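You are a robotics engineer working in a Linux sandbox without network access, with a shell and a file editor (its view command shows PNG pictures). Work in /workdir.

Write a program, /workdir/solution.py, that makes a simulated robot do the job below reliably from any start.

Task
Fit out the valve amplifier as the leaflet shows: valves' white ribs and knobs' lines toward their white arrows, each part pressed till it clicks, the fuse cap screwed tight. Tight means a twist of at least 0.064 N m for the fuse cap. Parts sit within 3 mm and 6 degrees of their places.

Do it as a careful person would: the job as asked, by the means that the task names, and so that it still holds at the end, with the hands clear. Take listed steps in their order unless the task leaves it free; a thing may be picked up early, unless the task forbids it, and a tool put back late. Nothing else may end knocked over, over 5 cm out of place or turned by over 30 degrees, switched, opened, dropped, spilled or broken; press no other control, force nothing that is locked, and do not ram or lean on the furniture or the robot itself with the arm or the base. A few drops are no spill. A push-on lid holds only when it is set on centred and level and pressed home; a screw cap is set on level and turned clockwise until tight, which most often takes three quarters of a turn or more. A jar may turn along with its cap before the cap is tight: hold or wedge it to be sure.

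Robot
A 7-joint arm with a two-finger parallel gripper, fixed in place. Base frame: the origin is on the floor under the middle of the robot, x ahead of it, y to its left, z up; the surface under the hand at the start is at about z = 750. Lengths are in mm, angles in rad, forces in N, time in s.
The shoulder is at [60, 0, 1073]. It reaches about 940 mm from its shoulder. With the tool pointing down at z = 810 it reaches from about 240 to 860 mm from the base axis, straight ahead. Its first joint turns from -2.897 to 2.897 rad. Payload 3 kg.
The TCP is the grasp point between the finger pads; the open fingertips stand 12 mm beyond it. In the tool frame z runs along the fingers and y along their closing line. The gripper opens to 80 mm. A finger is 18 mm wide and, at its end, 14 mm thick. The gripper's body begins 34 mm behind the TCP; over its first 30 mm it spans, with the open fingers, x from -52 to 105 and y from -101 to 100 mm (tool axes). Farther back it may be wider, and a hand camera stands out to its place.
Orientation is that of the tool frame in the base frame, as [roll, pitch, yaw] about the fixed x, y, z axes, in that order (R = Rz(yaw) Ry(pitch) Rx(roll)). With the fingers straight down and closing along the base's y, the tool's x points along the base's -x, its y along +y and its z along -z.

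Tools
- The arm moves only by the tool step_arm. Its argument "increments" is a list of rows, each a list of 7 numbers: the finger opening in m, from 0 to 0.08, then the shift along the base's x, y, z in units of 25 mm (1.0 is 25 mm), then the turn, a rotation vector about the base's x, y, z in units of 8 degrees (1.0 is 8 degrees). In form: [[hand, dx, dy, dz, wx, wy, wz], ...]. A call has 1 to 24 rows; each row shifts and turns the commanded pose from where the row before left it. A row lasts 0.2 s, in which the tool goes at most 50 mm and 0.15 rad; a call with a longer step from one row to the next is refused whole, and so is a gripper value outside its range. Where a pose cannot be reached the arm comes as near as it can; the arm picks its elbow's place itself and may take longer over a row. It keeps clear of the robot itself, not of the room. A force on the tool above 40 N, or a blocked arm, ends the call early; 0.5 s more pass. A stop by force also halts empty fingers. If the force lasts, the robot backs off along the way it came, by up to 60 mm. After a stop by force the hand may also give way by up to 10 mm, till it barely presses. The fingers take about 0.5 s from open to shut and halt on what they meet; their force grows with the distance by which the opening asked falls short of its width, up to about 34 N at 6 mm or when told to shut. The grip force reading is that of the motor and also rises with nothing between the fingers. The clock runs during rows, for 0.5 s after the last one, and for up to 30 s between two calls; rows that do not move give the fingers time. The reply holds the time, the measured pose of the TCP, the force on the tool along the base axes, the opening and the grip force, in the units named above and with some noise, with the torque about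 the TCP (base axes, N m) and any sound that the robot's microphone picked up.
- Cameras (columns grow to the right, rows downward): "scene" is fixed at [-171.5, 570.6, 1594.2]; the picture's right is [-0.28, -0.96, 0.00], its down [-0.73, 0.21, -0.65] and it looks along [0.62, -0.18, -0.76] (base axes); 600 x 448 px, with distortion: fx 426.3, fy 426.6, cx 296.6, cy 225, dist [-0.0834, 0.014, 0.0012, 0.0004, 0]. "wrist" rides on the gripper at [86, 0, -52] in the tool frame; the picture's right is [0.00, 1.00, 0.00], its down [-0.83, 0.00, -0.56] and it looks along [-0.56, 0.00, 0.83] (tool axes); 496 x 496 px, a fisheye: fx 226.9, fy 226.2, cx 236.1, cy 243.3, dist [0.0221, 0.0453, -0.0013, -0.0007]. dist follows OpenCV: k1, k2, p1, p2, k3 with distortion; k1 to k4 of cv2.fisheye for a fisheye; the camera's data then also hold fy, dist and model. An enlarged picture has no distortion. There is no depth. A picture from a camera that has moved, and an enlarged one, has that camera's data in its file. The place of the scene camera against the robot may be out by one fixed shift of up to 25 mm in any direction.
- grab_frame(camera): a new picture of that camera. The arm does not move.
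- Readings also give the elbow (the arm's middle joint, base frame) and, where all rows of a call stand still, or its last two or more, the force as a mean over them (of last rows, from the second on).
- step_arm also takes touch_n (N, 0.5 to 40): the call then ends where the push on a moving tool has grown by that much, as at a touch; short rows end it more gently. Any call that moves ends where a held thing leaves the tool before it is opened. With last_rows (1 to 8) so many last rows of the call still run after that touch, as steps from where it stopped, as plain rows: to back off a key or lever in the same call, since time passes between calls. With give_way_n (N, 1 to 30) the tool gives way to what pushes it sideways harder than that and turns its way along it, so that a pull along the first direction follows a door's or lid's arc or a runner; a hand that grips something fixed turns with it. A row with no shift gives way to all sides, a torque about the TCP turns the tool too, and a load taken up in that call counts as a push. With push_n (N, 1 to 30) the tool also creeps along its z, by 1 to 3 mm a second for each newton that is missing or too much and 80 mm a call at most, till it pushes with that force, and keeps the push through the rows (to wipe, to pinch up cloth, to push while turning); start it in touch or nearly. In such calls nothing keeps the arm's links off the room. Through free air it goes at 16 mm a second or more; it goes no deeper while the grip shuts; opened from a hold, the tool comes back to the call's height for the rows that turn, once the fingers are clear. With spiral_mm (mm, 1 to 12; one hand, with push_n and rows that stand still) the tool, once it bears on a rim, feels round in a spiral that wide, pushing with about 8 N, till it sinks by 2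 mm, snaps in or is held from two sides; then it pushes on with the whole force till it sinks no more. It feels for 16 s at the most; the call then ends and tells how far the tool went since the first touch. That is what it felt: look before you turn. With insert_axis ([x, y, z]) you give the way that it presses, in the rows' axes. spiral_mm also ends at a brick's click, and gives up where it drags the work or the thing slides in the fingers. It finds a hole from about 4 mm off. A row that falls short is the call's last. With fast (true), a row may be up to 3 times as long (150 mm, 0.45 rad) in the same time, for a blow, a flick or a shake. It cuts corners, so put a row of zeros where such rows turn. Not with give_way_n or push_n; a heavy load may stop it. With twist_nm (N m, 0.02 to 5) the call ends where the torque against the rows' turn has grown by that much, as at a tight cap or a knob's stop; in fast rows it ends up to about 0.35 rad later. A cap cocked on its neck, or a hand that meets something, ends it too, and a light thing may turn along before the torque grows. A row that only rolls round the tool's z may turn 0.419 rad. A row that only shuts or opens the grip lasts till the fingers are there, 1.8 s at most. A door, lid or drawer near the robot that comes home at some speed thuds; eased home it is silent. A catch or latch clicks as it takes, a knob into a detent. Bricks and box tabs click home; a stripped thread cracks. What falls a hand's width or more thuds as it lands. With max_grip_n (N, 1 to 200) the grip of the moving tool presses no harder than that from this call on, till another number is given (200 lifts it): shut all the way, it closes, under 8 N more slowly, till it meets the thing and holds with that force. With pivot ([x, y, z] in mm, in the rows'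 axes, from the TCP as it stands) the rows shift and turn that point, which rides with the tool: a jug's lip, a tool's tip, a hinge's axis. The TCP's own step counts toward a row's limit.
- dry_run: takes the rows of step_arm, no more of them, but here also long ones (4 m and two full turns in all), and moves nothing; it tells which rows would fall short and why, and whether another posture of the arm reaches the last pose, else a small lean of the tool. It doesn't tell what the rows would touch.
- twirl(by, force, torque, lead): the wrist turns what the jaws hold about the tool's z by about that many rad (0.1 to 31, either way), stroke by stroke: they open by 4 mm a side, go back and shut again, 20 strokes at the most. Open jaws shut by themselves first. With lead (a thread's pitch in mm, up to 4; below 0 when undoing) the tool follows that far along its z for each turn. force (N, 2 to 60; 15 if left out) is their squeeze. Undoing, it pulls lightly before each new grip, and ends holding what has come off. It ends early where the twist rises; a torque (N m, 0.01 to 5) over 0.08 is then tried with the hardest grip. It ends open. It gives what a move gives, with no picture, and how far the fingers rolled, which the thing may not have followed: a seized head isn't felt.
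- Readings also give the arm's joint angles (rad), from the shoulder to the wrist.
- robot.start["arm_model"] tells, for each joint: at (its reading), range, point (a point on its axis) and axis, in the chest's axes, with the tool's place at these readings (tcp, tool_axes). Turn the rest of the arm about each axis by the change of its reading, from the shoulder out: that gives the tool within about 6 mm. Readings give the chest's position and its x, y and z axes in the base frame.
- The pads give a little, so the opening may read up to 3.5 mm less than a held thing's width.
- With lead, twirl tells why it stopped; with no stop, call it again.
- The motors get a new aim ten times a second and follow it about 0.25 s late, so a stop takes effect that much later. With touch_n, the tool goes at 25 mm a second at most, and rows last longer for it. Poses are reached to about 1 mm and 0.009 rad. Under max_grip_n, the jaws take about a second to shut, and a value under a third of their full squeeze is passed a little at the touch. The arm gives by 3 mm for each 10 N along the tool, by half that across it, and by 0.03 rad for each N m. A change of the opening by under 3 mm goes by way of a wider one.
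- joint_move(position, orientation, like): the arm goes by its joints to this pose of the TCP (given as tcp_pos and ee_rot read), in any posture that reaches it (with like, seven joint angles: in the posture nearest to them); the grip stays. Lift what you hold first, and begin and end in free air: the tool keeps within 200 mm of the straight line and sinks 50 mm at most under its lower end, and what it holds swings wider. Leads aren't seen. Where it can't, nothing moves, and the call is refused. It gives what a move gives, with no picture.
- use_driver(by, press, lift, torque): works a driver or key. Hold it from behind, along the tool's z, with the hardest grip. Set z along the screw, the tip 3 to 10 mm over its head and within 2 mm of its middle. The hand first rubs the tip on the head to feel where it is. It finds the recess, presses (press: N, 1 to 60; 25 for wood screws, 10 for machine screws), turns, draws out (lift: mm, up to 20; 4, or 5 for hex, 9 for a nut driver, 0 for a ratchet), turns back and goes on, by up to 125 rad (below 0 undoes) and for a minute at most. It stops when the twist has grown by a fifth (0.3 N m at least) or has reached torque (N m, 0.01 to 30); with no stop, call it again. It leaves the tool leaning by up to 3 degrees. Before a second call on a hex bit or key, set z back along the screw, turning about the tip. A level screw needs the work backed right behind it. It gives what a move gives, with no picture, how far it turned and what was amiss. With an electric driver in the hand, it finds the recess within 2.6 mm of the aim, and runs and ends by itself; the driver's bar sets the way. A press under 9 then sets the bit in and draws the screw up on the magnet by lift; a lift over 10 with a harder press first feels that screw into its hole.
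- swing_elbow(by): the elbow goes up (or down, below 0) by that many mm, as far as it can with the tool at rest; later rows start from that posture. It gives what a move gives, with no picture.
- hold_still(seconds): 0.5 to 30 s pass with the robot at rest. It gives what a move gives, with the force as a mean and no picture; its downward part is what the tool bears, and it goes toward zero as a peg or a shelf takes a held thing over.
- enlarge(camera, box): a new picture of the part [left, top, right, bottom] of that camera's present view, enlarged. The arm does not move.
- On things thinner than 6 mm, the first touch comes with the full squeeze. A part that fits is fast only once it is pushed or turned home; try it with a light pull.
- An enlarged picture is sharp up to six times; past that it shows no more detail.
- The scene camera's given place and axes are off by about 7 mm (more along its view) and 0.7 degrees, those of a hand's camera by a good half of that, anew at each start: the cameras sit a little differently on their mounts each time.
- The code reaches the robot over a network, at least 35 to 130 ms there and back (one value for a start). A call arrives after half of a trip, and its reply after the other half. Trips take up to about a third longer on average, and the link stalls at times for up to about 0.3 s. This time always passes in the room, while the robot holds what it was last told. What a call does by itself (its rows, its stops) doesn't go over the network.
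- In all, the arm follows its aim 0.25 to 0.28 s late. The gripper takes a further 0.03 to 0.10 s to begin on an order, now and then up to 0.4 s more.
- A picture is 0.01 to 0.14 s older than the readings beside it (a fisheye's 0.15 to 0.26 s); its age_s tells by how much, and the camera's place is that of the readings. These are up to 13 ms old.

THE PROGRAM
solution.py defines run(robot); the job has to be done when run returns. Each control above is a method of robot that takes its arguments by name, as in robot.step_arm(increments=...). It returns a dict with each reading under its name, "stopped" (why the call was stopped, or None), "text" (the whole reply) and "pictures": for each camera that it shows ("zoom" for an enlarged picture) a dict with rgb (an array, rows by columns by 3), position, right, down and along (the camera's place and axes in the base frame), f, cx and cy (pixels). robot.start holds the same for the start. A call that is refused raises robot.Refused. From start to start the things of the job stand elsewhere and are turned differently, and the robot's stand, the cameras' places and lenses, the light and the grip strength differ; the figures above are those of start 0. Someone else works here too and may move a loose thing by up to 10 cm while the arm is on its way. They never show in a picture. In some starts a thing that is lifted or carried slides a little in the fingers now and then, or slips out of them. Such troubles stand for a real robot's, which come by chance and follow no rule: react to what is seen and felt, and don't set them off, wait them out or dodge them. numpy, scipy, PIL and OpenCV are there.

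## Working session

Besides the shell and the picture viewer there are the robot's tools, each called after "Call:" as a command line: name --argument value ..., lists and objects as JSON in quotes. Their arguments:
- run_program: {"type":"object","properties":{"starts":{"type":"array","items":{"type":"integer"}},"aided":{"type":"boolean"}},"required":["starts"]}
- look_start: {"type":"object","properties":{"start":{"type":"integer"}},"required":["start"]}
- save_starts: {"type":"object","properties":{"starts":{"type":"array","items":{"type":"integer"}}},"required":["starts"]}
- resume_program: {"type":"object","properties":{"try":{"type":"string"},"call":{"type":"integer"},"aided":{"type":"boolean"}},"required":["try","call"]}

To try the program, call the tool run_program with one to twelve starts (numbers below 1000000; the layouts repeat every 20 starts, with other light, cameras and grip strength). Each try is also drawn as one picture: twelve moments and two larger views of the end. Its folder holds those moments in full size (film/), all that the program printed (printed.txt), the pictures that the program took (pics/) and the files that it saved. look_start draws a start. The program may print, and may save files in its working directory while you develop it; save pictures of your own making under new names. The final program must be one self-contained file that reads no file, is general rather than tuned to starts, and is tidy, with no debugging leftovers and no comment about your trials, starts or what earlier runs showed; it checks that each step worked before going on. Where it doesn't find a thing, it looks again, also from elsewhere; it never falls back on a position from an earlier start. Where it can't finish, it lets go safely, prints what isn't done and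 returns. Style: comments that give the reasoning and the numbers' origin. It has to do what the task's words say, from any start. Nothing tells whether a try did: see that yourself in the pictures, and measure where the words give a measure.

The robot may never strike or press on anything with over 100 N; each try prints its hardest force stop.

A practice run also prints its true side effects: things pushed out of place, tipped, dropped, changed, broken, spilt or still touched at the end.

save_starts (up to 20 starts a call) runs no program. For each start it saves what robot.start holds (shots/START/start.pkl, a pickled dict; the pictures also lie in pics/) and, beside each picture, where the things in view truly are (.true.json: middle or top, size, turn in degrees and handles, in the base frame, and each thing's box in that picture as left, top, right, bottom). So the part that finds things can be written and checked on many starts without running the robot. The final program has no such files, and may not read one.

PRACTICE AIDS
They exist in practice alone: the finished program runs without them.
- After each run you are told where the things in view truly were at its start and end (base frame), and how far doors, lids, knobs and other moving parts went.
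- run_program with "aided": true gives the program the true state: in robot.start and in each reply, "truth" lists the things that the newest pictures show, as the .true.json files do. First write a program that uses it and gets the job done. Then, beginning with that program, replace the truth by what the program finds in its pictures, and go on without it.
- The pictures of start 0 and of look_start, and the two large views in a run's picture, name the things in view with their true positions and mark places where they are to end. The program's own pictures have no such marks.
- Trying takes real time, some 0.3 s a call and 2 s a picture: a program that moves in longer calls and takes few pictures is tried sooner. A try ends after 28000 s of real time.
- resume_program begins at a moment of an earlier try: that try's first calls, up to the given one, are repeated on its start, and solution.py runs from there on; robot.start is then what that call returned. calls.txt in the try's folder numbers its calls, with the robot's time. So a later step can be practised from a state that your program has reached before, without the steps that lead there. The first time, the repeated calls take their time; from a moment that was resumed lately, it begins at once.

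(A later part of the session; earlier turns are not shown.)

Call:
run_program --starts '[200,201,202,203,204,205,206,207,208,209,210,211]' --aided false

```text
start 200: the program ran to its end; ended at 552 s after 363 calls; force stops 0; side effects: none; picture: runs/028_start200/film.png
truly, at the start (base frame, mm): amplifier chassis middle [601.0, 415.0, 805.0], turned -45.0 degrees; fuse middle [313.0, 465.0, 772.0], turned -44.0 degrees; rectifier valve middle [793.0, 176.0, 807.0], turned -6.0 degrees; output valve middle [738.0, 209.0, 801.0], turned -51.0 degrees; output valve middle [847.0, 142.0, 801.0], turned 4.0 degrees; preamp valve middle [759.0, 121.0, 790.0], turned -61.0 degrees; preamp valve middle [726.0, 66.0, 790.0], turned -16.0 degrees; valve shield middle [705.0, 155.0, 809.0], turned -31.0 degrees; capacitor middle [671.0, 100.0, 798.0], turned -31.0 degrees; valve shield middle [814.0, 88.0, 809.0], turned -31.0 degrees; capacitor middle [781.0, 33.0, 798.0], turned -31.0 degrees; pointer knob middle [256.0, 588.0, 766.0], turned -14.0 degrees; pointer knob middle [288.0, 558.0, 766.0], turned -69.0 degrees; pointer knob middle [320.0, 527.0, 766.0], turned -34.0 degrees; pointer knob middle [352.0, 497.0, 766.0], turned -89.0 degrees; lamp jewel middle [230.0, 544.0, 766.0], turned -44.0 degrees
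truly, at the end (base frame, mm): amplifier chassis middle [601.0, 415.0, 805.0], turned -45.0 degrees; rectifier valve middle [793.0, 176.0, 807.0], turned -7.0 degrees; output valve middle [738.0, 209.0, 801.0], turned -51.0 degrees; output valve middle [848.0, 142.0, 801.0], turned 4.0 degrees; preamp valve middle [759.0, 121.0, 790.0], turned -61.0 degrees; preamp valve middle [643.0, 367.0, 841.0], turned -45.0 degrees; valve shield middle [705.0, 155.0, 809.0], turned -31.0 degrees; capacitor middle [663.0, 429.0, 833.0], turned -32.0 degrees; valve shield middle [814.0, 88.0, 809.0], turned -31.0 degrees; capacitor middle [615.0, 477.0, 832.0], turned -72.0 degrees; pointer knob middle [534.0, 396.0, 817.0], turned -45.0 degrees; pointer knob middle [572.0, 358.0, 817.0], turned -45.0 degrees; pointer knob middle [648.0, 281.0, 817.0], turned -45.0 degrees; pointer knob middle [610.0, 320.0, 817.0], turned -45.0 degrees; lamp jewel middle [495.0, 434.0, 818.0], turned -25.0 degrees; fuse cap middle [461.0, 468.0, 830.0], turned -32.0 degrees
pointer knob, attempt 1: the pointer knob points 5 degrees off its arrow
preamp valve, attempt 1: a move was stopped in row 5: the force on the tool changed by as much as was asked; the commanded pose now lies on the row's line, as far along as the tool got
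preamp valve, attempt 2: a move was stopped in row 5: the force on the tool changed by as much as was asked; the commanded pose now lies on the row's line, as far along as the tool got
preamp valve, attempt 3: a move was stopped in row 5: the force on the tool changed by as much as was asked; the commanded pose now lies on the row's line, as far along as the tool got
preamp valve, attempt 4: a move was stopped in row 5: the force on the tool changed by as much as was asked; the commanded pose now lies on the row's line, as far along as the tool got
preamp valve, attempt 5: a move was stopped in row 5: the force on the tool changed by as much as was asked; the commanded pose now lies on the row's line, as far along as the tool got
preamp valve, attempt 6: a move was stopped in row 5: the force on the tool changed by as much as was asked; the commanded pose now lies on the row's line, as far along as the tool got
Stopped: the preamp valve could not be fitted
Not fitted: preamp valve, valve shield, valve shield, rectifier valve, output valve, output valve

start 201: the program ran to its end; ended at 610 s after 432 calls; force stops 0; side effects: none; picture: runs/028_start201/film.png
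truly, at the start (base frame, mm): amplifier chassis middle [612.0, 398.0, 805.0], turned -46.0 degrees; fuse middle [336.0, 420.0, 772.0], turned -45.0 degrees; rectifier valve middle [814.0, 168.0, 807.0], turned -1.0 degrees; output valve middle [756.0, 196.0, 801.0], turned -46.0 degrees; output valve middle [871.0, 139.0, 801.0], turned 9.0 degrees; preamp valve middle [785.0, 111.0, 790.0], turned -56.0 degrees; preamp valve middle [757.0, 53.0, 790.0], turned -11.0 degrees; valve shield middle [728.0, 140.0, 809.0], turned -26.0 degrees; capacitor middle [700.0, 82.0, 798.0], turned -26.0 degrees; valve shield middle [843.0, 83.0, 809.0], turned -26.0 degrees; capacitor middle [814.0, 25.0, 798.0], turned -26.0 degrees; pointer knob middle [282.0, 544.0, 766.0], turned -15.0 degrees; pointer knob middle [313.0, 513.0, 766.0], turned -70.0 degrees; pointer knob middle [344.0, 482.0, 766.0], turned -35.0 degrees; pointer knob middle [375.0, 451.0, 766.0], turned -90.0 degrees; lamp jewel middle [254.0, 501.0, 766.0], turned -45.0 degrees
truly, at the end (base frame, mm): amplifier chassis middle [611.0, 398.0, 805.0], turned -46.0 degrees; rectifier valve middle [519.0, 487.0, 857.0], turned -46.0 degrees; output valve middle [564.0, 440.0, 851.0], turned -47.0 degrees; output valve middle [608.0, 394.0, 851.0], turned -45.0 degrees; preamp valve middle [653.0, 348.0, 841.0], turned -47.0 degrees; valve shield middle [698.0, 303.0, 843.0], turned 4.0 degrees; capacitor middle [674.0, 411.0, 832.0], turned -27.0 degrees; valve shield middle [653.0, 349.0, 843.0], turned -26.0 degrees; capacitor middle [627.0, 460.0, 833.0], turned -67.0 degrees; pointer knob middle [581.0, 341.0, 817.0], turned -46.0 degrees; pointer knob middle [657.0, 263.0, 817.0], turned -47.0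 degrees; pointer knob middle [619.0, 302.0, 817.0], turned -46.0 degrees; pointer knob middle [544.0, 380.0, 817.0], turned -46.0 degrees; lamp jewel middle [506.0, 418.0, 818.0], turned -17.0 degrees; fuse cap middle [473.0, 453.0, 830.0], turned -37.0 degrees; headphone lead middle [635.0, 659.0, 760.0]
pointer knob, attempt 1: the pointer knob is no longer where it was
All parts are fitted, and the fuse cap is tight.

start 202: the program ran to its end; ended at 569 s after 411 calls; force stops 0; side effects: none; picture: runs/028_start202/film.png
truly, at the start (base frame, mm): amplifier chassis middle [562.0, 360.0, 805.0], turned -56.0 degrees; fuse middle [302.0, 444.0, 772.0], turned -53.0 degrees; rectifier valve middle [851.0, 136.0, 807.0], turned -47.0 degrees; output valve middle [830.0, 197.0, 801.0], turned -92.0 degrees; output valve middle [870.0, 75.0, 801.0], turned -37.0 degrees; preamp valve middle [789.0, 117.0, 790.0], turned -102.0 degrees; preamp valve middle [728.0, 97.0, 790.0], turned -57.0 degrees; valve shield middle [770.0, 177.0, 809.0], turned -72.0 degrees; capacitor middle [709.0, 158.0, 798.0], turned -72.0 degrees; valve shield middle [809.0, 56.0, 809.0], turned -72.0 degrees; capacitor middle [748.0, 36.0, 798.0], turned -72.0 degrees; pointer knob middle [267.0, 575.0, 766.0], turned -23.0 degrees; pointer knob middle [293.0, 540.0, 766.0], turned -78.0 degrees; pointer knob middle [320.0, 505.0, 766.0], turned -43.0 degrees; pointer knob middle [346.0, 469.0, 766.0], turned -98.0 degrees; lamp jewel middle [234.0, 537.0, 766.0], turned -53.0 degrees
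truly, at the end (base frame, mm): amplifier chassis middle [562.0, 360.0, 805.0], turned -56.0 degrees; rectifier valve middle [487.0, 464.0, 857.0], turned -56.0 degrees; output valve middle [522.0, 410.0, 851.0], turned -56.0 degrees; output valve middle [558.0, 357.0, 851.0], turned -56.0 degrees; preamp valve middle [630.0, 251.0, 841.0], turned -55.0 degrees; preamp valve middle [594.0, 304.0, 841.0], turned -56.0 degrees; valve shield middle [630.0, 252.0, 843.0], turned -102.0 degrees; capacitor middle [588.0, 418.0, 833.0], turned -118.0 degrees; valve shield middle [594.0, 305.0, 843.0], turned -72.0 degrees; capacitor middle [626.0, 362.0, 833.0], turned -72.0 degrees; pointer knob middle [492.0, 354.0, 817.0], turned -56.0 degrees; pointer knob middle [583.0, 220.0, 817.0], turned -56.0 degrees; pointer knob middle [553.0, 264.0, 817.0], turned -55.0 degrees; pointer knob middle [523.0, 309.0, 817.0], turned -56.0 degrees; lamp jewel middle [462.0, 399.0, 818.0], turned -76.0 degrees; fuse cap middle [435.0, 438.0, 830.0], turned -37.0 degrees
All parts are fitted, and the fuse cap is tight.

start 203: the program ran to its end; ended at 606 s after 438 calls; force stops 0; side effects: none; picture: runs/028_start203/film.png
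truly, at the start (base frame, mm): amplifier chassis middle [578.0, 385.0, 805.0], turned -47.0 degrees; fuse middle [299.0, 479.0, 772.0], turned -39.0 degrees; rectifier valve middle [799.0, 146.0, 807.0], turned -29.0 degrees; output valve middle [761.0, 197.0, 801.0], turned -74.0 degrees; output valve middle [837.0, 94.0, 801.0], turned -19.0 degrees; preamp valve middle [747.0, 108.0, 790.0], turned -84.0 degrees; preamp valve middle [696.0, 70.0, 790.0], turned -39.0 degrees; valve shield middle [710.0, 160.0, 809.0], turned -54.0 degrees; capacitor middle [658.0, 122.0, 798.0], turned -54.0 degrees; valve shield middle [786.0, 57.0, 809.0], turned -54.0 degrees; capacitor middle [734.0, 19.0, 798.0], turned -54.0 degrees; pointer knob middle [232.0, 597.0, 766.0], turned -9.0 degrees; pointer knob middle [266.0, 570.0, 766.0], turned -64.0 degrees; pointer knob middle [301.0, 542.0, 766.0], turned -29.0 degrees; pointer knob middle [335.0, 514.0, 766.0], turned -84.0 degrees; lamp jewel middle [209.0, 551.0, 766.0], turned -39.0 degrees
truly, at the end (base frame, mm): amplifier chassis middle [578.0, 385.0, 805.0], turned -47.0 degrees; rectifier valve middle [488.0, 476.0, 857.0], turned -45.0 degrees; output valve middle [531.0, 429.0, 851.0], turned -47.0 degrees; output valve middle [575.0, 382.0, 851.0], turned -47.0 degrees; preamp valve middle [662.0, 289.0, 841.0], turned -47.0 degrees; preamp valve middle [618.0, 335.0, 841.0], turned -47.0 degrees; valve shield middle [662.0, 289.0, 843.0], turned -93.0 degrees; capacitor middle [641.0, 397.0, 833.0], turned -54.0 degrees; valve shield middle [619.0, 336.0, 843.0], turned -53.0 degrees; capacitor middle [594.0, 447.0, 832.0], turned -94.0 degrees; pointer knob middle [547.0, 329.0, 817.0], turned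 -47.0 degrees; pointer knob middle [510.0, 369.0, 817.0], turned -48.0 degrees; pointer knob middle [621.0, 250.0, 817.0], turned -47.0 degrees; pointer knob middle [584.0, 290.0, 817.0], turned -47.0 degrees; lamp jewel middle [473.0, 408.0, 818.0], turned -54.0 degrees; fuse cap middle [441.0, 443.0, 830.0], turned -24.0 degrees
output valve, attempt 1: the output valve has left the fingers
All parts are fitted, and the fuse cap is tight.

start 204: the program ran to its end; ended at 587 s after 417 calls; force stops 0; side effects: none; picture: runs/028_start204/film.png
truly, at the start (base frame, mm): amplifier chassis middle [571.0, 372.0, 805.0], turned -45.0 degrees; fuse middle [282.0, 453.0, 772.0], turned -42.0 degrees; rectifier valve middle [827.0, 174.0, 807.0], turned -25.0 degrees; output valve middle [786.0, 223.0, 801.0], turned -70.0 degrees; output valve middle [868.0, 124.0, 801.0], turned -15.0 degrees; preamp valve middle [777.0, 133.0, 790.0], turned -80.0 degrees; preamp valve middle [728.0, 91.0, 790.0], turned -35.0 degrees; valve shield middle [737.0, 182.0, 809.0], turned -50.0 degrees; capacitor middle [688.0, 141.0, 798.0], turned -50.0 degrees; valve shield middle [819.0, 84.0, 809.0], turned -50.0 degrees; capacitor middle [770.0, 43.0, 798.0], turned -50.0 degrees; pointer knob middle [222.0, 575.0, 766.0], turned -12.0 degrees; pointer knob middle [254.0, 545.0, 766.0], turned -67.0 degrees; pointer knob middle [287.0, 516.0, 766.0], turned -32.0 degrees; pointer knob middle [320.0, 487.0, 766.0], turned -87.0 degrees; lamp jewel middle [196.0, 530.0, 766.0], turned -42.0 degrees
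truly, at the end (base frame, mm): amplifier chassis middle [571.0, 372.0, 805.0], turned -44.0 degrees; rectifier valve middle [477.0, 458.0, 857.0], turned -44.0 degrees; output valve middle [522.0, 413.0, 851.0], turned -44.0 degrees; output valve middle [568.0, 368.0, 851.0], turned -43.0 degrees; preamp valve middle [659.0, 279.0, 841.0], turned -43.0 degrees; preamp valve middle [613.0, 324.0, 841.0], turned -44.0 degrees; valve shield middle [660.0, 279.0, 843.0], turned -80.0 degrees; capacitor middle [633.0, 387.0, 833.0], turned -51.0 degrees; valve shield middle [614.0, 324.0, 843.0], turned -50.0 degrees; capacitor middle [584.0, 434.0, 833.0], turned -21.0 degrees; pointer knob middle [542.0, 314.0, 817.0], turned -45.0 degrees; pointer knob middle [581.0, 276.0, 817.0], turned -45.0 degrees; pointer knob middle [620.0, 238.0, 817.0], turned -45.0 degrees; pointer knob middle [504.0, 352.0, 817.0], turned -44.0 degrees; lamp jewel middle [465.0, 390.0, 818.0], turned -62.0 degrees; fuse cap middle [431.0, 423.0, 830.0], turned -30.0 degrees
All parts are fitted, and the fuse cap is tight.

start 205: the program ran to its end; ended at 674 s after 461 calls; force stops 0; side effects: none; picture: runs/028_start205/film.png
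truly, at the start (base frame, mm): amplifier chassis middle [566.0, 376.0, 805.0], turned -40.0 degrees; fuse middle [307.0, 449.0, 772.0], turned -46.0 degrees; rectifier valve middle [772.0, 175.0, 807.0], turned -21.0 degrees; output valve middle [728.0, 221.0, 801.0], turned -66.0 degrees; output valve middle [816.0, 128.0, 801.0], turned -11.0 degrees; preamp valve middle [725.0, 131.0, 790.0], turned -76.0 degrees; preamp valve middle [679.0, 86.0, 790.0], turned -31.0 degrees; valve shield middle [682.0, 177.0, 809.0], turned -46.0 degrees; capacitor middle [636.0, 133.0, 798.0], turned -46.0 degrees; valve shield middle [770.0, 85.0, 809.0], turned -46.0 degrees; capacitor middle [724.0, 40.0, 798.0], turned -46.0 degrees; pointer knob middle [255.0, 575.0, 766.0], turned -16.0 degrees; pointer knob middle [286.0, 543.0, 766.0], turned -71.0 degrees; pointer knob middle [316.0, 511.0, 766.0], turned -36.0 degrees; pointer knob middle [347.0, 480.0, 766.0], turned -91.0 degrees; lamp jewel middle [227.0, 532.0, 766.0], turned -46.0 degrees
truly, at the end (base frame, mm): amplifier chassis middle [565.0, 376.0, 805.0], turned -40.0 degrees; rectifier valve middle [465.0, 456.0, 857.0], turned -43.0 degrees; output valve middle [513.0, 414.0, 851.0], turned -39.0 degrees; output valve middle [562.0, 373.0, 851.0], turned -41.0 degrees; preamp valve middle [660.0, 290.0, 841.0], turned -39.0 degrees; preamp valve middle [611.0, 331.0, 841.0], turned -41.0 degrees; valve shield middle [611.0, 332.0, 843.0], turned 20.0 degrees; capacitor middle [626.0, 395.0, 833.0], turned -47.0 degrees; valve shield middle [660.0, 290.0, 843.0], turned 9.0 degrees; capacitor middle [575.0, 439.0, 833.0], turned -87.0 degrees; pointer knob middle [500.0, 352.0, 817.0], turned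 -40.0 degrees; pointer knob middle [541.0, 317.0, 817.0], turned -39.0 degrees; pointer knob middle [623.0, 247.0, 817.0], turned -41.0 degrees; pointer knob middle [582.0, 282.0, 817.0], turned -40.0 degrees; lamp jewel middle [459.0, 387.0, 818.0], turned -25.0 degrees; fuse cap middle [422.0, 418.0, 830.0], turned -39.0 degrees
valve shield, attempt 1: the valve shield has left the fingers
rectifier valve, attempt 1: the rectifier valve has left the fingers
rectifier valve, attempt 2: a move was stopped in row 1: the held thing left the tool; the commanded pose is now the measured one
All parts are fitted, and the fuse cap is tight.

start 206: the program ran to its end; ended at 598 s after 405 calls; force stops 0; side effects: none; picture: runs/028_start206/film.png
truly, at the start (base frame, mm): amplifier chassis middle [561.0, 345.0, 805.0], turned -43.0 degrees; fuse middle [304.0, 432.0, 772.0], turned -45.0 degrees; rectifier valve middle [791.0, 166.0, 807.0], turned -22.0 degrees; output valve middle [747.0, 213.0, 801.0], turned -67.0 degrees; output valve middle [835.0, 118.0, 801.0], turned -12.0 degrees; preamp valve middle [744.0, 123.0, 790.0], turned -77.0 degrees; preamp valve middle [697.0, 79.0, 790.0], turned -32.0 degrees; valve shield middle [701.0, 170.0, 809.0], turned -47.0 degrees; capacitor middle [654.0, 126.0, 798.0], turned -47.0 degrees; valve shield middle [788.0, 76.0, 809.0], turned -47.0 degrees; capacitor middle [741.0, 32.0, 798.0], turned -47.0 degrees; pointer knob middle [249.0, 556.0, 766.0], turned -15.0 degrees; pointer knob middle [281.0, 525.0, 766.0], turned -70.0 degrees; pointer knob middle [312.0, 494.0, 766.0], turned -35.0 degrees; pointer knob middle [343.0, 463.0, 766.0], turned -90.0 degrees; lamp jewel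 middle [222.0, 513.0, 766.0], turned -45.0 degrees
truly, at the end (base frame, mm): amplifier chassis middle [561.0, 345.0, 805.0], turned -43.0 degrees; rectifier valve middle [465.0, 429.0, 857.0], turned -43.0 degrees; output valve middle [558.0, 342.0, 851.0], turned -45.0 degrees; output valve middle [511.0, 385.0, 851.0], turned -41.0 degrees; preamp valve middle [652.0, 254.0, 841.0], turned -42.0 degrees; preamp valve middle [605.0, 298.0, 841.0], turned -43.0 degrees; valve shield middle [652.0, 255.0, 843.0], turned -30.0 degrees; capacitor middle [623.0, 362.0, 833.0], turned -48.0 degrees; valve shield middle [605.0, 299.0, 843.0], turned -47.0 degrees; capacitor middle [573.0, 408.0, 833.0], turned -88.0 degrees; pointer knob middle [495.0, 324.0, 817.0], turned -43.0 degrees; pointer knob middle [534.0, 287.0, 817.0], turned -43.0 degrees; pointer knob middle [613.0, 213.0, 817.0], turned -43.0 degrees; pointer knob middle [574.0, 250.0, 817.0], turned -43.0 degrees; lamp jewel middle [455.0, 360.0, 818.0], turned -63.0 degrees; fuse cap middle [420.0, 393.0, 830.0], turned -35.0 degrees
All parts are fitted, and the fuse cap is tight.

start 207: the program ran to its end; ended at 670 s after 450 calls; force stops 0; side effects: none; picture: runs/028_start207/film.png
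truly, at the start (base frame, mm): amplifier chassis middle [579.0, 395.0, 805.0], turned -42.0 degrees; rectifier valve middle [783.0, 136.0, 807.0], turned -20.0 degrees; output valve middle [737.0, 181.0, 801.0], turned -65.0 degrees; output valve middle [828.0, 90.0, 801.0], turned -10.0 degrees; preamp valve middle [737.0, 91.0, 790.0], turned -75.0 degrees; preamp valve middle [692.0, 45.0, 790.0], turned -30.0 degrees; valve shield middle [692.0, 136.0, 809.0], turned -45.0 degrees; capacitor middle [647.0, 91.0, 798.0], turned -45.0 degrees; valve shield middle [783.0, 46.0, 809.0], turned -45.0 degrees; capacitor middle [737.0, 1.0, 798.0], turned -45.0 degrees; pointer knob middle [279.0, 565.0, 766.0], turned -15.0 degrees; pointer knob middle [310.0, 534.0, 766.0], turned -70.0 degrees; pointer knob middle [341.0, 503.0, 766.0], turned -35.0 degrees; pointer knob middle [372.0, 471.0, 766.0], turned -90.0 degrees; lamp jewel middle [252.0, 522.0, 766.0], turned -45.0 degrees; fuse cap middle [292.0, 481.0, 767.0], turned -45.0 degrees
truly, at the end (base frame, mm): amplifier chassis middle [579.0, 395.0, 805.0], turned -42.0 degrees; rectifier valve middle [481.0, 478.0, 857.0], turned -43.0 degrees; output valve middle [576.0, 391.0, 851.0], turned -44.0 degrees; output valve middle [528.0, 434.0, 851.0], turned -43.0 degrees; preamp valve middle [671.0, 305.0, 841.0], turned -41.0 degrees; preamp valve middle [623.0, 348.0, 841.0], turned -41.0 degrees; valve shield middle [671.0, 306.0, 843.0], turned -15.0 degrees; capacitor middle [590.0, 458.0, 833.0], turned -85.0 degrees; valve shield middle [624.0, 349.0, 843.0], turned -44.0 degrees; capacitor middle [640.0, 412.0, 833.0], turned -45.0 degrees; pointer knob middle [513.0, 372.0, 817.0], turned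 -42.0 degrees; pointer knob middle [593.0, 300.0, 817.0], turned -46.0 degrees; pointer knob middle [633.0, 264.0, 817.0], turned -42.0 degrees; pointer knob middle [553.0, 336.0, 817.0], turned -41.0 degrees; lamp jewel middle [473.0, 409.0, 818.0], turned -64.0 degrees; fuse cap middle [437.0, 441.0, 830.0], turned -37.0 degrees
fuse cap, attempt 1: the fuse cap is no longer where it was
All parts are fitted, and the fuse cap is tight.

start 208: the program ran to its end; ended at 583 s after 413 calls; force stops 0; side effects: none; picture: runs/028_start208/film.png
truly, at the start (base frame, mm): amplifier chassis middle [563.0, 384.0, 805.0], turned -44.0 degrees; fuse middle [293.0, 477.0, 772.0], turned -35.0 degrees; rectifier valve middle [794.0, 175.0, 807.0], turned -32.0 degrees; output valve middle [759.0, 229.0, 801.0], turned -77.0 degrees; output valve middle [828.0, 121.0, 801.0], turned -22.0 degrees; preamp valve middle [739.0, 141.0, 790.0], turned -87.0 degrees; preamp valve middle [686.0, 106.0, 790.0], turned -42.0 degrees; valve shield middle [706.0, 195.0, 809.0], turned -57.0 degrees; capacitor middle [652.0, 160.0, 798.0], turned -57.0 degrees; valve shield middle [775.0, 87.0, 809.0], turned -57.0 degrees; capacitor middle [721.0, 52.0, 798.0], turned -57.0 degrees; pointer knob middle [219.0, 590.0, 766.0], turned -5.0 degrees; pointer knob middle [255.0, 565.0, 766.0], turned -60.0 degrees; pointer knob middle [291.0, 539.0, 766.0], turned -25.0 degrees; pointer knob middle [327.0, 514.0, 766.0], turned -80.0 degrees; lamp jewel middle [199.0, 543.0, 766.0], turned -35.0 degrees
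truly, at the end (base frame, mm): amplifier chassis middle [563.0, 384.0, 805.0], turned -44.0 degrees; rectifier valve middle [468.0, 470.0, 857.0], turned -45.0 degrees; output valve middle [559.0, 380.0, 851.0], turned -44.0 degrees; output valve middle [513.0, 425.0, 851.0], turned -43.0 degrees; preamp valve middle [651.0, 291.0, 841.0], turned -43.0 degrees; preamp valve middle [605.0, 336.0, 841.0], turned -44.0 degrees; valve shield middle [606.0, 336.0, 843.0], turned -64.0 degrees; capacitor middle [625.0, 399.0, 833.0], turned -57.0 degrees; valve shield middle [652.0, 292.0, 843.0], turned -100.0 degrees; capacitor middle [576.0, 446.0, 833.0], turned -97.0 degrees; pointer knob middle [496.0, 363.0, 817.0], turned -43.0 degrees; pointer knob middle [535.0, 326.0, 817.0], turned -45.0 degrees; pointer knob middle [612.0, 251.0, 817.0], turned -44.0 degrees; pointer knob middle [573.0, 288.0, 817.0], turned -44.0 degrees; lamp jewel middle [457.0, 401.0, 818.0], turned -16.0 degrees; fuse cap middle [423.0, 434.0, 830.0], turned -20.0 degrees
All parts are fitted, and the fuse cap is tight.

start 209: the program ran to its end; ended at 607 s after 437 calls; force stops 0; side effects: none; picture: runs/028_start209/film.png
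truly, at the start (base frame, mm): amplifier chassis middle [554.0, 362.0, 805.0], turned -51.0 degrees; fuse middle [310.0, 456.0, 772.0], turned -40.0 degrees; rectifier valve middle [804.0, 158.0, 807.0], turned -20.0 degrees; output valve middle [758.0, 203.0, 801.0], turned -65.0 degrees; output valve middle [849.0, 113.0, 801.0], turned -10.0 degrees; preamp valve middle [758.0, 113.0, 790.0], turned -75.0 degrees; preamp valve middle [714.0, 67.0, 790.0], turned -30.0 degrees; valve shield middle [714.0, 158.0, 809.0], turned -45.0 degrees; capacitor middle [668.0, 113.0, 798.0], turned -45.0 degrees; valve shield middle [804.0, 68.0, 809.0], turned -45.0 degrees; capacitor middle [759.0, 23.0, 798.0], turned -45.0 degrees; pointer knob middle [246.0, 576.0, 766.0], turned -10.0 degrees; pointer knob middle [280.0, 547.0, 766.0], turned -65.0 degrees; pointer knob middle [313.0, 519.0, 766.0], turned -30.0 degrees; pointer knob middle [347.0, 490.0, 766.0], turned -85.0 degrees; lamp jewel middle [222.0, 531.0, 766.0], turned -40.0 degrees
truly, at the end (base frame, mm): amplifier chassis middle [554.0, 362.0, 805.0], turned -51.0 degrees; rectifier valve middle [470.0, 458.0, 857.0], turned -51.0 degrees; output valve middle [510.0, 408.0, 851.0], turned -52.0 degrees; output valve middle [551.0, 359.0, 851.0], turned -50.0 degrees; preamp valve middle [631.0, 259.0, 841.0], turned -52.0 degrees; preamp valve middle [591.0, 309.0, 841.0], turned -51.0 degrees; valve shield middle [632.0, 260.0, 843.0], turned -91.0 degrees; capacitor middle [618.0, 369.0, 833.0], turned -45.0 degrees; valve shield middle [591.0, 309.0, 843.0], turned -46.0 degrees; capacitor middle [575.0, 422.0, 833.0], turned -84.0 degrees; pointer knob middle [519.0, 308.0, 817.0], turned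 -51.0 degrees; pointer knob middle [485.0, 350.0, 817.0], turned -51.0 degrees; pointer knob middle [587.0, 224.0, 817.0], turned -51.0 degrees; pointer knob middle [553.0, 266.0, 817.0], turned -52.0 degrees; lamp jewel middle [451.0, 391.0, 818.0], turned -20.0 degrees; fuse cap middle [421.0, 429.0, 830.0], turned -31.0 degrees
valve shield, attempt 1: the valve shield has left the fingers
All parts are fitted, and the fuse cap is tight.

start 210: the program ran to its end; ended at 594 s after 434 calls; force stops 0; side effects: none; picture: runs/028_start210/film.png
truly, at the start (base frame, mm): amplifier chassis middle [592.0, 414.0, 805.0], turned -45.0 degrees; fuse middle [281.0, 448.0, 772.0], turned -49.0 degrees; rectifier valve middle [772.0, 176.0, 807.0], turned -2.0 degrees; output valve middle [715.0, 205.0, 801.0], turned -47.0 degrees; output valve middle [829.0, 146.0, 801.0], turned 8.0 degrees; preamp valve middle [742.0, 118.0, 790.0], turned -57.0 degrees; preamp valve middle [714.0, 61.0, 790.0], turned -12.0 degrees; valve shield middle [686.0, 148.0, 809.0], turned -27.0 degrees; capacitor middle [657.0, 91.0, 798.0], turned -27.0 degrees; valve shield middle [800.0, 89.0, 809.0], turned -27.0 degrees; capacitor middle [771.0, 33.0, 798.0], turned -27.0 degrees; pointer knob middle [235.0, 576.0, 766.0], turned -19.0 degrees; pointer knob middle [264.0, 543.0, 766.0], turned -74.0 degrees; pointer knob middle [293.0, 509.0, 766.0], turned -39.0 degrees; pointer knob middle [322.0, 476.0, 766.0], turned -94.0 degrees; lamp jewel middle [205.0, 535.0, 766.0], turned -49.0 degrees
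truly, at the end (base frame, mm): amplifier chassis middle [592.0, 414.0, 805.0], turned -45.0 degrees; rectifier valve middle [499.0, 502.0, 857.0], turned -46.0 degrees; output valve middle [589.0, 411.0, 851.0], turned -45.0 degrees; output valve middle [544.0, 456.0, 851.0], turned -44.0 degrees; preamp valve middle [679.0, 320.0, 841.0], turned -44.0 degrees; preamp valve middle [634.0, 366.0, 841.0], turned -43.0 degrees; valve shield middle [635.0, 366.0, 843.0], turned -27.0 degrees; capacitor middle [655.0, 428.0, 833.0], turned -27.0 degrees; valve shield middle [680.0, 321.0, 843.0], turned 3.0 degrees; capacitor middle [607.0, 476.0, 833.0], turned -68.0 degrees; pointer knob middle [563.0, 357.0, 817.0], turned -45.0 degrees; pointer knob middle [601.0, 319.0, 817.0], turned -45.0 degrees; pointer knob middle [639.0, 280.0, 817.0], turned -45.0 degrees; pointer knob middle [525.0, 395.0, 817.0], turned -46.0 degrees; lamp jewel middle [487.0, 433.0, 818.0], turned -45.0 degrees; fuse cap middle [453.0, 467.0, 830.0], turned -35.0 degrees
All parts are fitted, and the fuse cap is tight.

start 211: the program ran to its end; ended at 574 s after 410 calls; force stops 0; side effects: none; picture: runs/028_start211/film.png
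truly, at the start (base frame, mm): amplifier chassis middle [575.0, 386.0, 805.0], turned -49.0 degrees; fuse middle [317.0, 429.0, 772.0], turned -46.0 degrees; rectifier valve middle [787.0, 170.0, 807.0], turned -18.0 degrees; output valve middle [740.0, 213.0, 801.0], turned -63.0 degrees; output valve middle [834.0, 126.0, 801.0], turned -8.0 degrees; preamp valve middle [743.0, 123.0, 790.0], turned -73.0 degrees; preamp valve middle [700.0, 76.0, 790.0], turned -28.0 degrees; valve shield middle [697.0, 167.0, 809.0], turned -43.0 degrees; capacitor middle [654.0, 120.0, 798.0], turned -43.0 degrees; valve shield middle [791.0, 80.0, 809.0], turned -43.0 degrees; capacitor middle [748.0, 33.0, 798.0], turned -43.0 degrees; pointer knob middle [266.0, 554.0, 766.0], turned -16.0 degrees; pointer knob middle [297.0, 522.0, 766.0], turned -71.0 degrees; pointer knob middle [327.0, 491.0, 766.0], turned -36.0 degrees; pointer knob middle [358.0, 459.0, 766.0], turned -91.0 degrees; lamp jewel middle [238.0, 511.0, 766.0], turned -46.0 degrees
truly, at the end (base frame, mm): amplifier chassis middle [575.0, 386.0, 805.0], turned -49.0 degrees; rectifier valve middle [488.0, 480.0, 857.0], turned -49.0 degrees; output valve middle [572.0, 383.0, 851.0], turned -47.0 degrees; output valve middle [529.0, 431.0, 851.0], turned -47.0 degrees; preamp valve middle [656.0, 286.0, 841.0], turned -47.0 degrees; preamp valve middle [614.0, 335.0, 841.0], turned -47.0 degrees; valve shield middle [614.0, 335.0, 843.0], turned -43.0 degrees; capacitor middle [639.0, 396.0, 833.0], turned -42.0 degrees; valve shield middle [656.0, 287.0, 843.0], turned -13.0 degrees; capacitor middle [593.0, 447.0, 833.0], turned -82.0 degrees; pointer knob middle [542.0, 331.0, 817.0], turned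 -49.0 degrees; pointer knob middle [578.0, 290.0, 817.0], turned -49.0 degrees; pointer knob middle [613.0, 249.0, 817.0], turned -49.0 degrees; pointer knob middle [507.0, 371.0, 817.0], turned -49.0 degrees; lamp jewel middle [471.0, 412.0, 818.0], turned -71.0 degrees; fuse cap middle [440.0, 448.0, 830.0], turned -33.0 degrees
All parts are fitted, and the fuse cap is tight.
```

```bash
cd /workdir && ls && ls runs | tail -20 && cat runs/028_start200/printed.txt && wc -l solution.py && cmp solution.py final_v1.py
```

```text
__pycache__
ba1.py
base.py
build.sh
c1.py
c2.py
c3.py
c4.py
c5.py
col.py
d1.py
d2.py
dev.py
ds.py
e1.py
final_v1.py
h1.py
idx.pkl
idx2.pkl
idx3.pkl
idx4.pkl
j1.py
j2.py
j3.py
j4.py
j5.py
j6.py
j7.py
k1.py
k2.py
k3.py
l1.py
lib.py
m1.py
meas1.py
meas2.py
meas3.py
meas4.py
mont.py
n1.py
pics
runs
s1.py
s2.py
s3.py
sh.sh
shots
solution.py
src
src_bak1
start0
sub.py
t1.py
t2.py
t3.py
t4.py
t5.py
t6.py
v1.py
white.pkl
xbase.py
y1.py
y2.py
y3.py
y4.py
y5.py
y6.py
025_start132
026_start134
026_start141
026_start149
027_start134
027_start141
027_start149
027_start155
028_start200
028_start201
028_start202
028_start203
028_start204
028_start205
028_start206
028_start207
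028_start208
028_start209
028_start210
028_start211
pointer knob, attempt 1: the pointer knob points 5 degrees off its arrow
preamp valve, attempt 1: a move was stopped in row 5: the force on the tool changed by as much as was asked; the commanded pose now lies on the row's line, as far along as the tool got
preamp valve, attempt 2: a move was stopped in row 5: the force on the tool changed by as much as was asked; the commanded pose now lies on the row's line, as far along as the tool got
preamp valve, attempt 3: a move was stopped in row 5: the force on the tool changed by as much as was asked; the commanded pose now lies on the row's line, as far along as the tool got
preamp valve, attempt 4: a move was stopped in row 5: the force on the tool changed by as much as was asked; the commanded pose now lies on the row's line, as far along as the tool got
preamp valve, attempt 5: a move was stopped in row 5: the force on the tool changed by as much as was asked; the commanded pose now lies on the row's line, as far along as the tool got
preamp valve, attempt 6: a move was stopped in row 5: the force on the tool changed by as much as was asked; the commanded pose now lies on the row's line, as far along as the tool got
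Stopped: the preamp valve could not be fitted
Not fitted: preamp valve, valve shield, valve shield, rectifier valve, output valve, output valve
1552 solution.py
```

```bash
cd /workdir && cat src/j_job.py
```

```text
# ---------------------------------------------------------------- the job

ATTEMPTS = 6    # at each part


class Job(Bench):
    """Takes the parts one by one, fits them and checks each."""

    def __init__(self, robot):
        super().__init__(robot)
        self.taken = None     # the last part picked up, as it stood
        self.misled = False   # a part seemed to be on its seat but could not be taken from there

    def seat(self, kind, place):
        """Where the foot of a part of this kind belongs, and its turn (None: any)."""
        return self.chassis.world([*place[:2], kind.sits]), None if kind.mark is None else self.chassis.yaw + kind.mark

    # ---- taking a part

    def plan(self, part, place):
        """Cost and pose of the best grasp that leaves room for the hand at the seat too."""
        foot, yaw = self.seat(part.kind, place)
        points = self.obstacles(without=part)
        # The camera should face a valve's rib, and look along a knob's line.
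        heading = self.heading if yaw is None else bearing(part.turn[:, 0]) - part.kind.mark + 90
        return best_grasp(part, points, heading, lambda held: best_placing(held, foot, yaw, points, self.heading)[0])

    def locate(self, kind, place, turn):
        """The loose part of this kind that is best to get at, freshly seen."""
        if not self.loose:
            self.survey(FIRST_LOOKS)
        for _ in range(8):
            self.survey(MORE_LOOKS, until=kind)
            parts = [part for part in self.loose if part.kind is kind]
            if not parts:
                break
            part = self.confirm(min(parts, key=lambda part: self.plan(part, place)[0]), turn)
            if part:
                return part
        raise Trouble(f"no {kind.name} is to be seen")

    def hover(self, part, place):
        """Bring the open fingers 16 mm over the part. Returns the grasp."""
        arm, kind = self.arm, part.kind
        _, grasp = self.plan(part, place)
        if grasp is None:
            self.loose = []     # a stale note may be what is in the way
            raise Trouble(f"the hand has no room to take the {kind.name}")
        over = np.r_[grasp[:2], part.top[2] + 28, grasp[3:]]
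        arm.jaws = kind.width + SPARE
        if np.abs(over - arm.aim).max() > 13:
            self.travel(over)
        return grasp

    def pick(self, part, place):
        arm, kind = self.arm, part.kind
        self.hover(part, place)
        view = arm.zoom(part.box(8))
        rate, seen = match(view, part, self.white, reach=3)
        if rate < 0.2:     # from here a part rates 0.25 to 0.6, and its empty place near 0
            raise Trouble(f"the {kind.name} is no longer where it was")
        seen = with_mark(view, seen)
        if seen is None:
            raise Trouble(f"the mark of the {kind.name} does not show")
        grasp = self.hover(seen, place)
        arm.unstick()
        self.go(np.r_[grasp[:2], seen.top[2] + 20, grasp[3:]], grasp, step=10, rest=1, touch_n=5)
        arm.grip(0, kind.squeeze)
        if abs(arm.opening - kind.width) > 3.5:
            closed = arm.opening
            arm.grip(kind.width + SPARE)
            raise Trouble(f"the fingers closed to {closed:.0f} mm on the {kind.name}")
        self.loose = [other for other in self.loose if not other.overlaps(seen)]
        if kind is FUSE and not self.stands:
            self.stands.append(seen.at(round_points(FUSE_STAND)))
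        self.taken, self.held = seen, seen.in_tool(arm.pose)
        self.held.foot[1] = 0.0     # the fingers centre it
        self.go(shifted(arm.aim, 25 * UP), step=9, rest=2)

    # ---- fitting it

    def look_in_hand(self):
        """Follow the held part if it has slid in the fingers."""
        pose = self.arm.pose
        part = self.held.in_room(pose)
        self.held = as_held(self.arm.zoom(part.box(10)), part, axes(pose)).in_tool(pose)

    def home(self, place):
        """The pose in which the held part is home."""
        kind = self.held.kind
        _, pose = best_placing(self.held, *self.seat(kind, place), self.obstacles(), self.heading)
        if pose is None:
            self.put_back()
            raise Trouble(f"the hand has no room to fit the {kind.name}")
        return pose

    def insert(self, place):
        """Bring the held part to its seat and into it, short of the click. Returns its home pose."""
        arm, kind = self.arm, self.held.kind
        self.travel(shifted(self.home(place), (kind.entry + 16) * UP))
        self.follow_chassis(place)
        self.look_in_hand()
        goal = self.home(place)
        above = shifted(goal, (kind.entry + 2.5) * UP)
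        arm.unstick()
        self.go(above, step=10, rest=1, touch_n=8)
        arm.trim(above, self.held.foot)
        arm.sounds = ""
        # Parts click within the last 3 mm. A touch stop draws the tool back, which would undo that.
        last = np.inf
        while arm.move(shifted(goal, 3.5 * UP), step=4, rest=1, touch_n=5):
            if arm.pose[2] > last - 1:     # stopped twice at one height: it stands on a rim
                arm.follow([], rest=2, push_n=9, spiral_mm=4, insert_axis=[0, 0, -1])
                goal[:2] = arm.pose[:2]
                break
            last = arm.pose[2]
        self.check_hold()
        gap = arm.pose[2] - goal[2]
        if gap > min(kind.entry - 4, 12) and not arm.clicked:
            raise Trouble(f"the {kind.name} stops {gap:.0f} mm above its seat")
        goal[2] += max(gap - 5.5, 0)      # it may have slid down in the fingers
        return goal

    def push(self, goal, force):
        """Push the held part down to goal and on with about that force."""
        arm = self.arm
        self.go(np.r_[arm.aim[:2], goal[2] - arm.GIVE * force, arm.aim[3:]], step=4, rest=3)
        missing = force - arm.force[2]
        if missing > 0.35 * force:
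            self.go(shifted(arm.aim, -arm.GIVE * missing * UP), step=4, rest=3)

    def press(self, goal):
        """Press the held part home; the clicks come at about 10 N."""
        for force in (15, 24):
            self.push(goal, force)
            if self.arm.clicked:
                return
        raise Trouble(f"the {self.held.kind.name} does not click")

    def screw(self, goal):
        """Screw the held cap tight, in strokes as long as the hand has room for."""
        arm = self.arm
        self.push(goal, 4)
        middle, first = np.r_[self.chassis.world([*HOLDER, 0])[:2], arm.pose[2] - 1], arm.aim[3]
        headings, points = first + np.arange(-150, 151, 5.0), self.obstacles()
        runs, _ = ndimage.label([heading == first or rating(np.r_[middle - 3 * UP, heading, 0, 0], points,
                                                            CAP.width + SPARE) < 15 for heading in headings])
        room = headings[runs == runs[headings == first]]
        low, high = room[0], min(room[-1], room[0] + 150)
        turned, stops = 0.0, 0
        for _ in range(40):
            start = arm.pose[3]
            # A light push starts the thread. 0.16 N m is 2.5 times the twist asked for and stands
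            # clear of the 0.05 that side forces add to the reading.
            stopped = arm.move(np.r_[arm.aim[:3], low, arm.aim[4:]], step=10, turn=20, rest=2, twist_nm=0.16,
                               **({"push_n": 4} if turned < 120 else {}))
            self.check_hold()
            turned += start - arm.pose[3]
            stops = stops + 1 if stopped else 0
            if stops == 3 and turned > 270:
                return
            if stops == 3:
                self.go(np.r_[arm.aim[:3], high, arm.aim[4:]], turn=20, rest=1)
                raise Trouble(f"the fuse cap jams after {turned:.0f} degrees")
            if arm.pose[3] < low + 30:
                back = np.r_[middle - min(turned / 360, 3.0) * UP, high, 0, 0]    # 3 turns of 1 mm
                arm.grip(CAP.width + SPARE)
                self.go(np.r_[back[:3], arm.aim[3:]], back, turn=20, rest=1)
                arm.trim(back, within=1.0)
                arm.grip(0, 28)
        raise Trouble("the fuse cap does not get tight")

    def let_go(self):
        """Open the fingers and rise until their tips are 12 mm over the part."""
        arm, part = self.arm, self.held.in_room(self.arm.pose)
        if arm.force[2] > 5:
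            # Ease off first, or the hand would spring down; 3 N stay, so as never to pull.
            arm.move(shifted(arm.aim, arm.GIVE * (arm.force[2] - 3) * UP), step=5, rest=2)
        arm.grip(part.kind.width + SPARE)
        self.held = None
        self.go(np.r_[arm.aim[:2], max(part.top[2] + 24, arm.aim[2] + 15), arm.aim[3:]], step=20, rest=2)

    def put_back(self):
        """Stand the held part where it was taken from."""
        pose = self.held.pose_to_put(self.taken.foot, self.taken.turn)
        self.travel(shifted(pose, 22 * UP))
        self.arm.trim(shifted(pose, 22 * UP), self.held.foot)
        self.arm.move(pose, step=4, rest=1, touch_n=4)
        self.let_go()
        self.loose.append(self.taken)

    # ---- checking, and trying again

    def on_seat(self, kind, place):
        """Yields the part as it is seen on this seat: from where the hand is, then from three sides."""
        foot, yaw = self.seat(kind, place)
        part = Part(kind, foot, spin(yaw or 0.0), kind.sinks)
        for turn in (None, 0, 35, -35):
            if turn is None or self.look_from(part.middle, 200, turn, 40):
                seen = as_seated(self.arm.zoom(part.box(14)), part)
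                if seen:
                    yield seen

    def check_seat(self, kind, place):
        """See that the part sits right. One view may mislead, so a fault has to show in most of them."""
        foot, yaw = self.seat(kind, place)
        errors, fault = [], "is not to be seen on its seat"
        for part in self.on_seat(kind, place):
            # The cap sinks by 3.7 mm as it is screwed on.
            errors.append([part.foot[2] - foot[2] + (3.7 if kind is CAP else 0.0),
                           0.0 if yaw is None else wrap(bearing(part.turn[:, 0]) - yaw)])
            rise, turn = np.median(errors, 0)
            if rise > 4.0:    # pictures tell the height to about 2 mm; the click or the twist told the rest
                fault = f"stands {rise:.0f} mm too high"
            elif abs(turn) > 4.5:    # 6 are allowed; lines read to 0.5 and ribs to 1.3
                fault = f"points {abs(turn):.0f} degrees off its arrow"
            else:
                return
        raise Trouble(f"the {kind.name} {fault}")

    def attempt(self, kind, place, number):
        """One attempt at a step; it takes up whatever state the one before has left."""
        arm = self.arm
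        if self.held:
            self.go(shifted(arm.aim, 20 * UP), step=5, rest=1)    # gently out of the seat
            if number % 2 == 0:     # a new grasp may mend what a new look did not
                self.put_back()
        if not self.held:
            if number:
                self.go(shifted(arm.aim, 20 * UP), rest=1)
            # A part that was let go or lost may be on its seat, and must come off that first.
            astray = next(self.on_seat(kind, place), None) if self.taken and not self.misled else None
            self.misled = astray is not None
            self.pick(astray or self.locate(kind, place, (0, 0, 35, -35)[number % 4]), place)
            self.misled = False
        goal = self.insert(place)
        if kind is CAP:
            self.screw(goal)
        elif kind is not FUSE:    # it has no catch: it drops the last 3 mm, and the cap holds it
            self.press(goal)
        self.let_go()
        self.check_seat(kind, place)

    def fit(self, kind, place):
        self.taken = None
        for number in range(ATTEMPTS):
            try:
                self.attempt(kind, place, number)
            except (Trouble, self.arm.robot.Refused) as trouble:
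                print(f"{kind.name}, attempt {number + 1}: {trouble}")
            else:
                self.fitted.append(Part(kind, np.r_[place[:2], kind.sits], spin(kind.mark or 0.0)))
                return
        raise Trouble(f"the {kind.name} could not be fitted")

    def work(self):
        self.find_bearings()
        for kind, place in STEPS:
            self.fit(kind, place)

    def withdraw(self):
        """Leave the work with an empty hand, well above it."""
        if self.held:
            self.put_back()
        aim = self.arm.aim
        self.go(np.r_[aim[:2], max(aim[2], TABLE_Z + 260), aim[3:]], rest=1)


def run(robot):
    job = Job(robot)
    for work in (job.work, job.withdraw):
        try:
            work()
        except Exception as trouble:    # whatever it was, the hand must still let go and get clear
            print(f"Stopped: {trouble}")
    left = [kind.name for kind, _ in STEPS[len(job.fitted):]]
    print("Not fitted: " + ", ".join(left) if left else "All parts are fitted, and the fuse cap is tight.")
```

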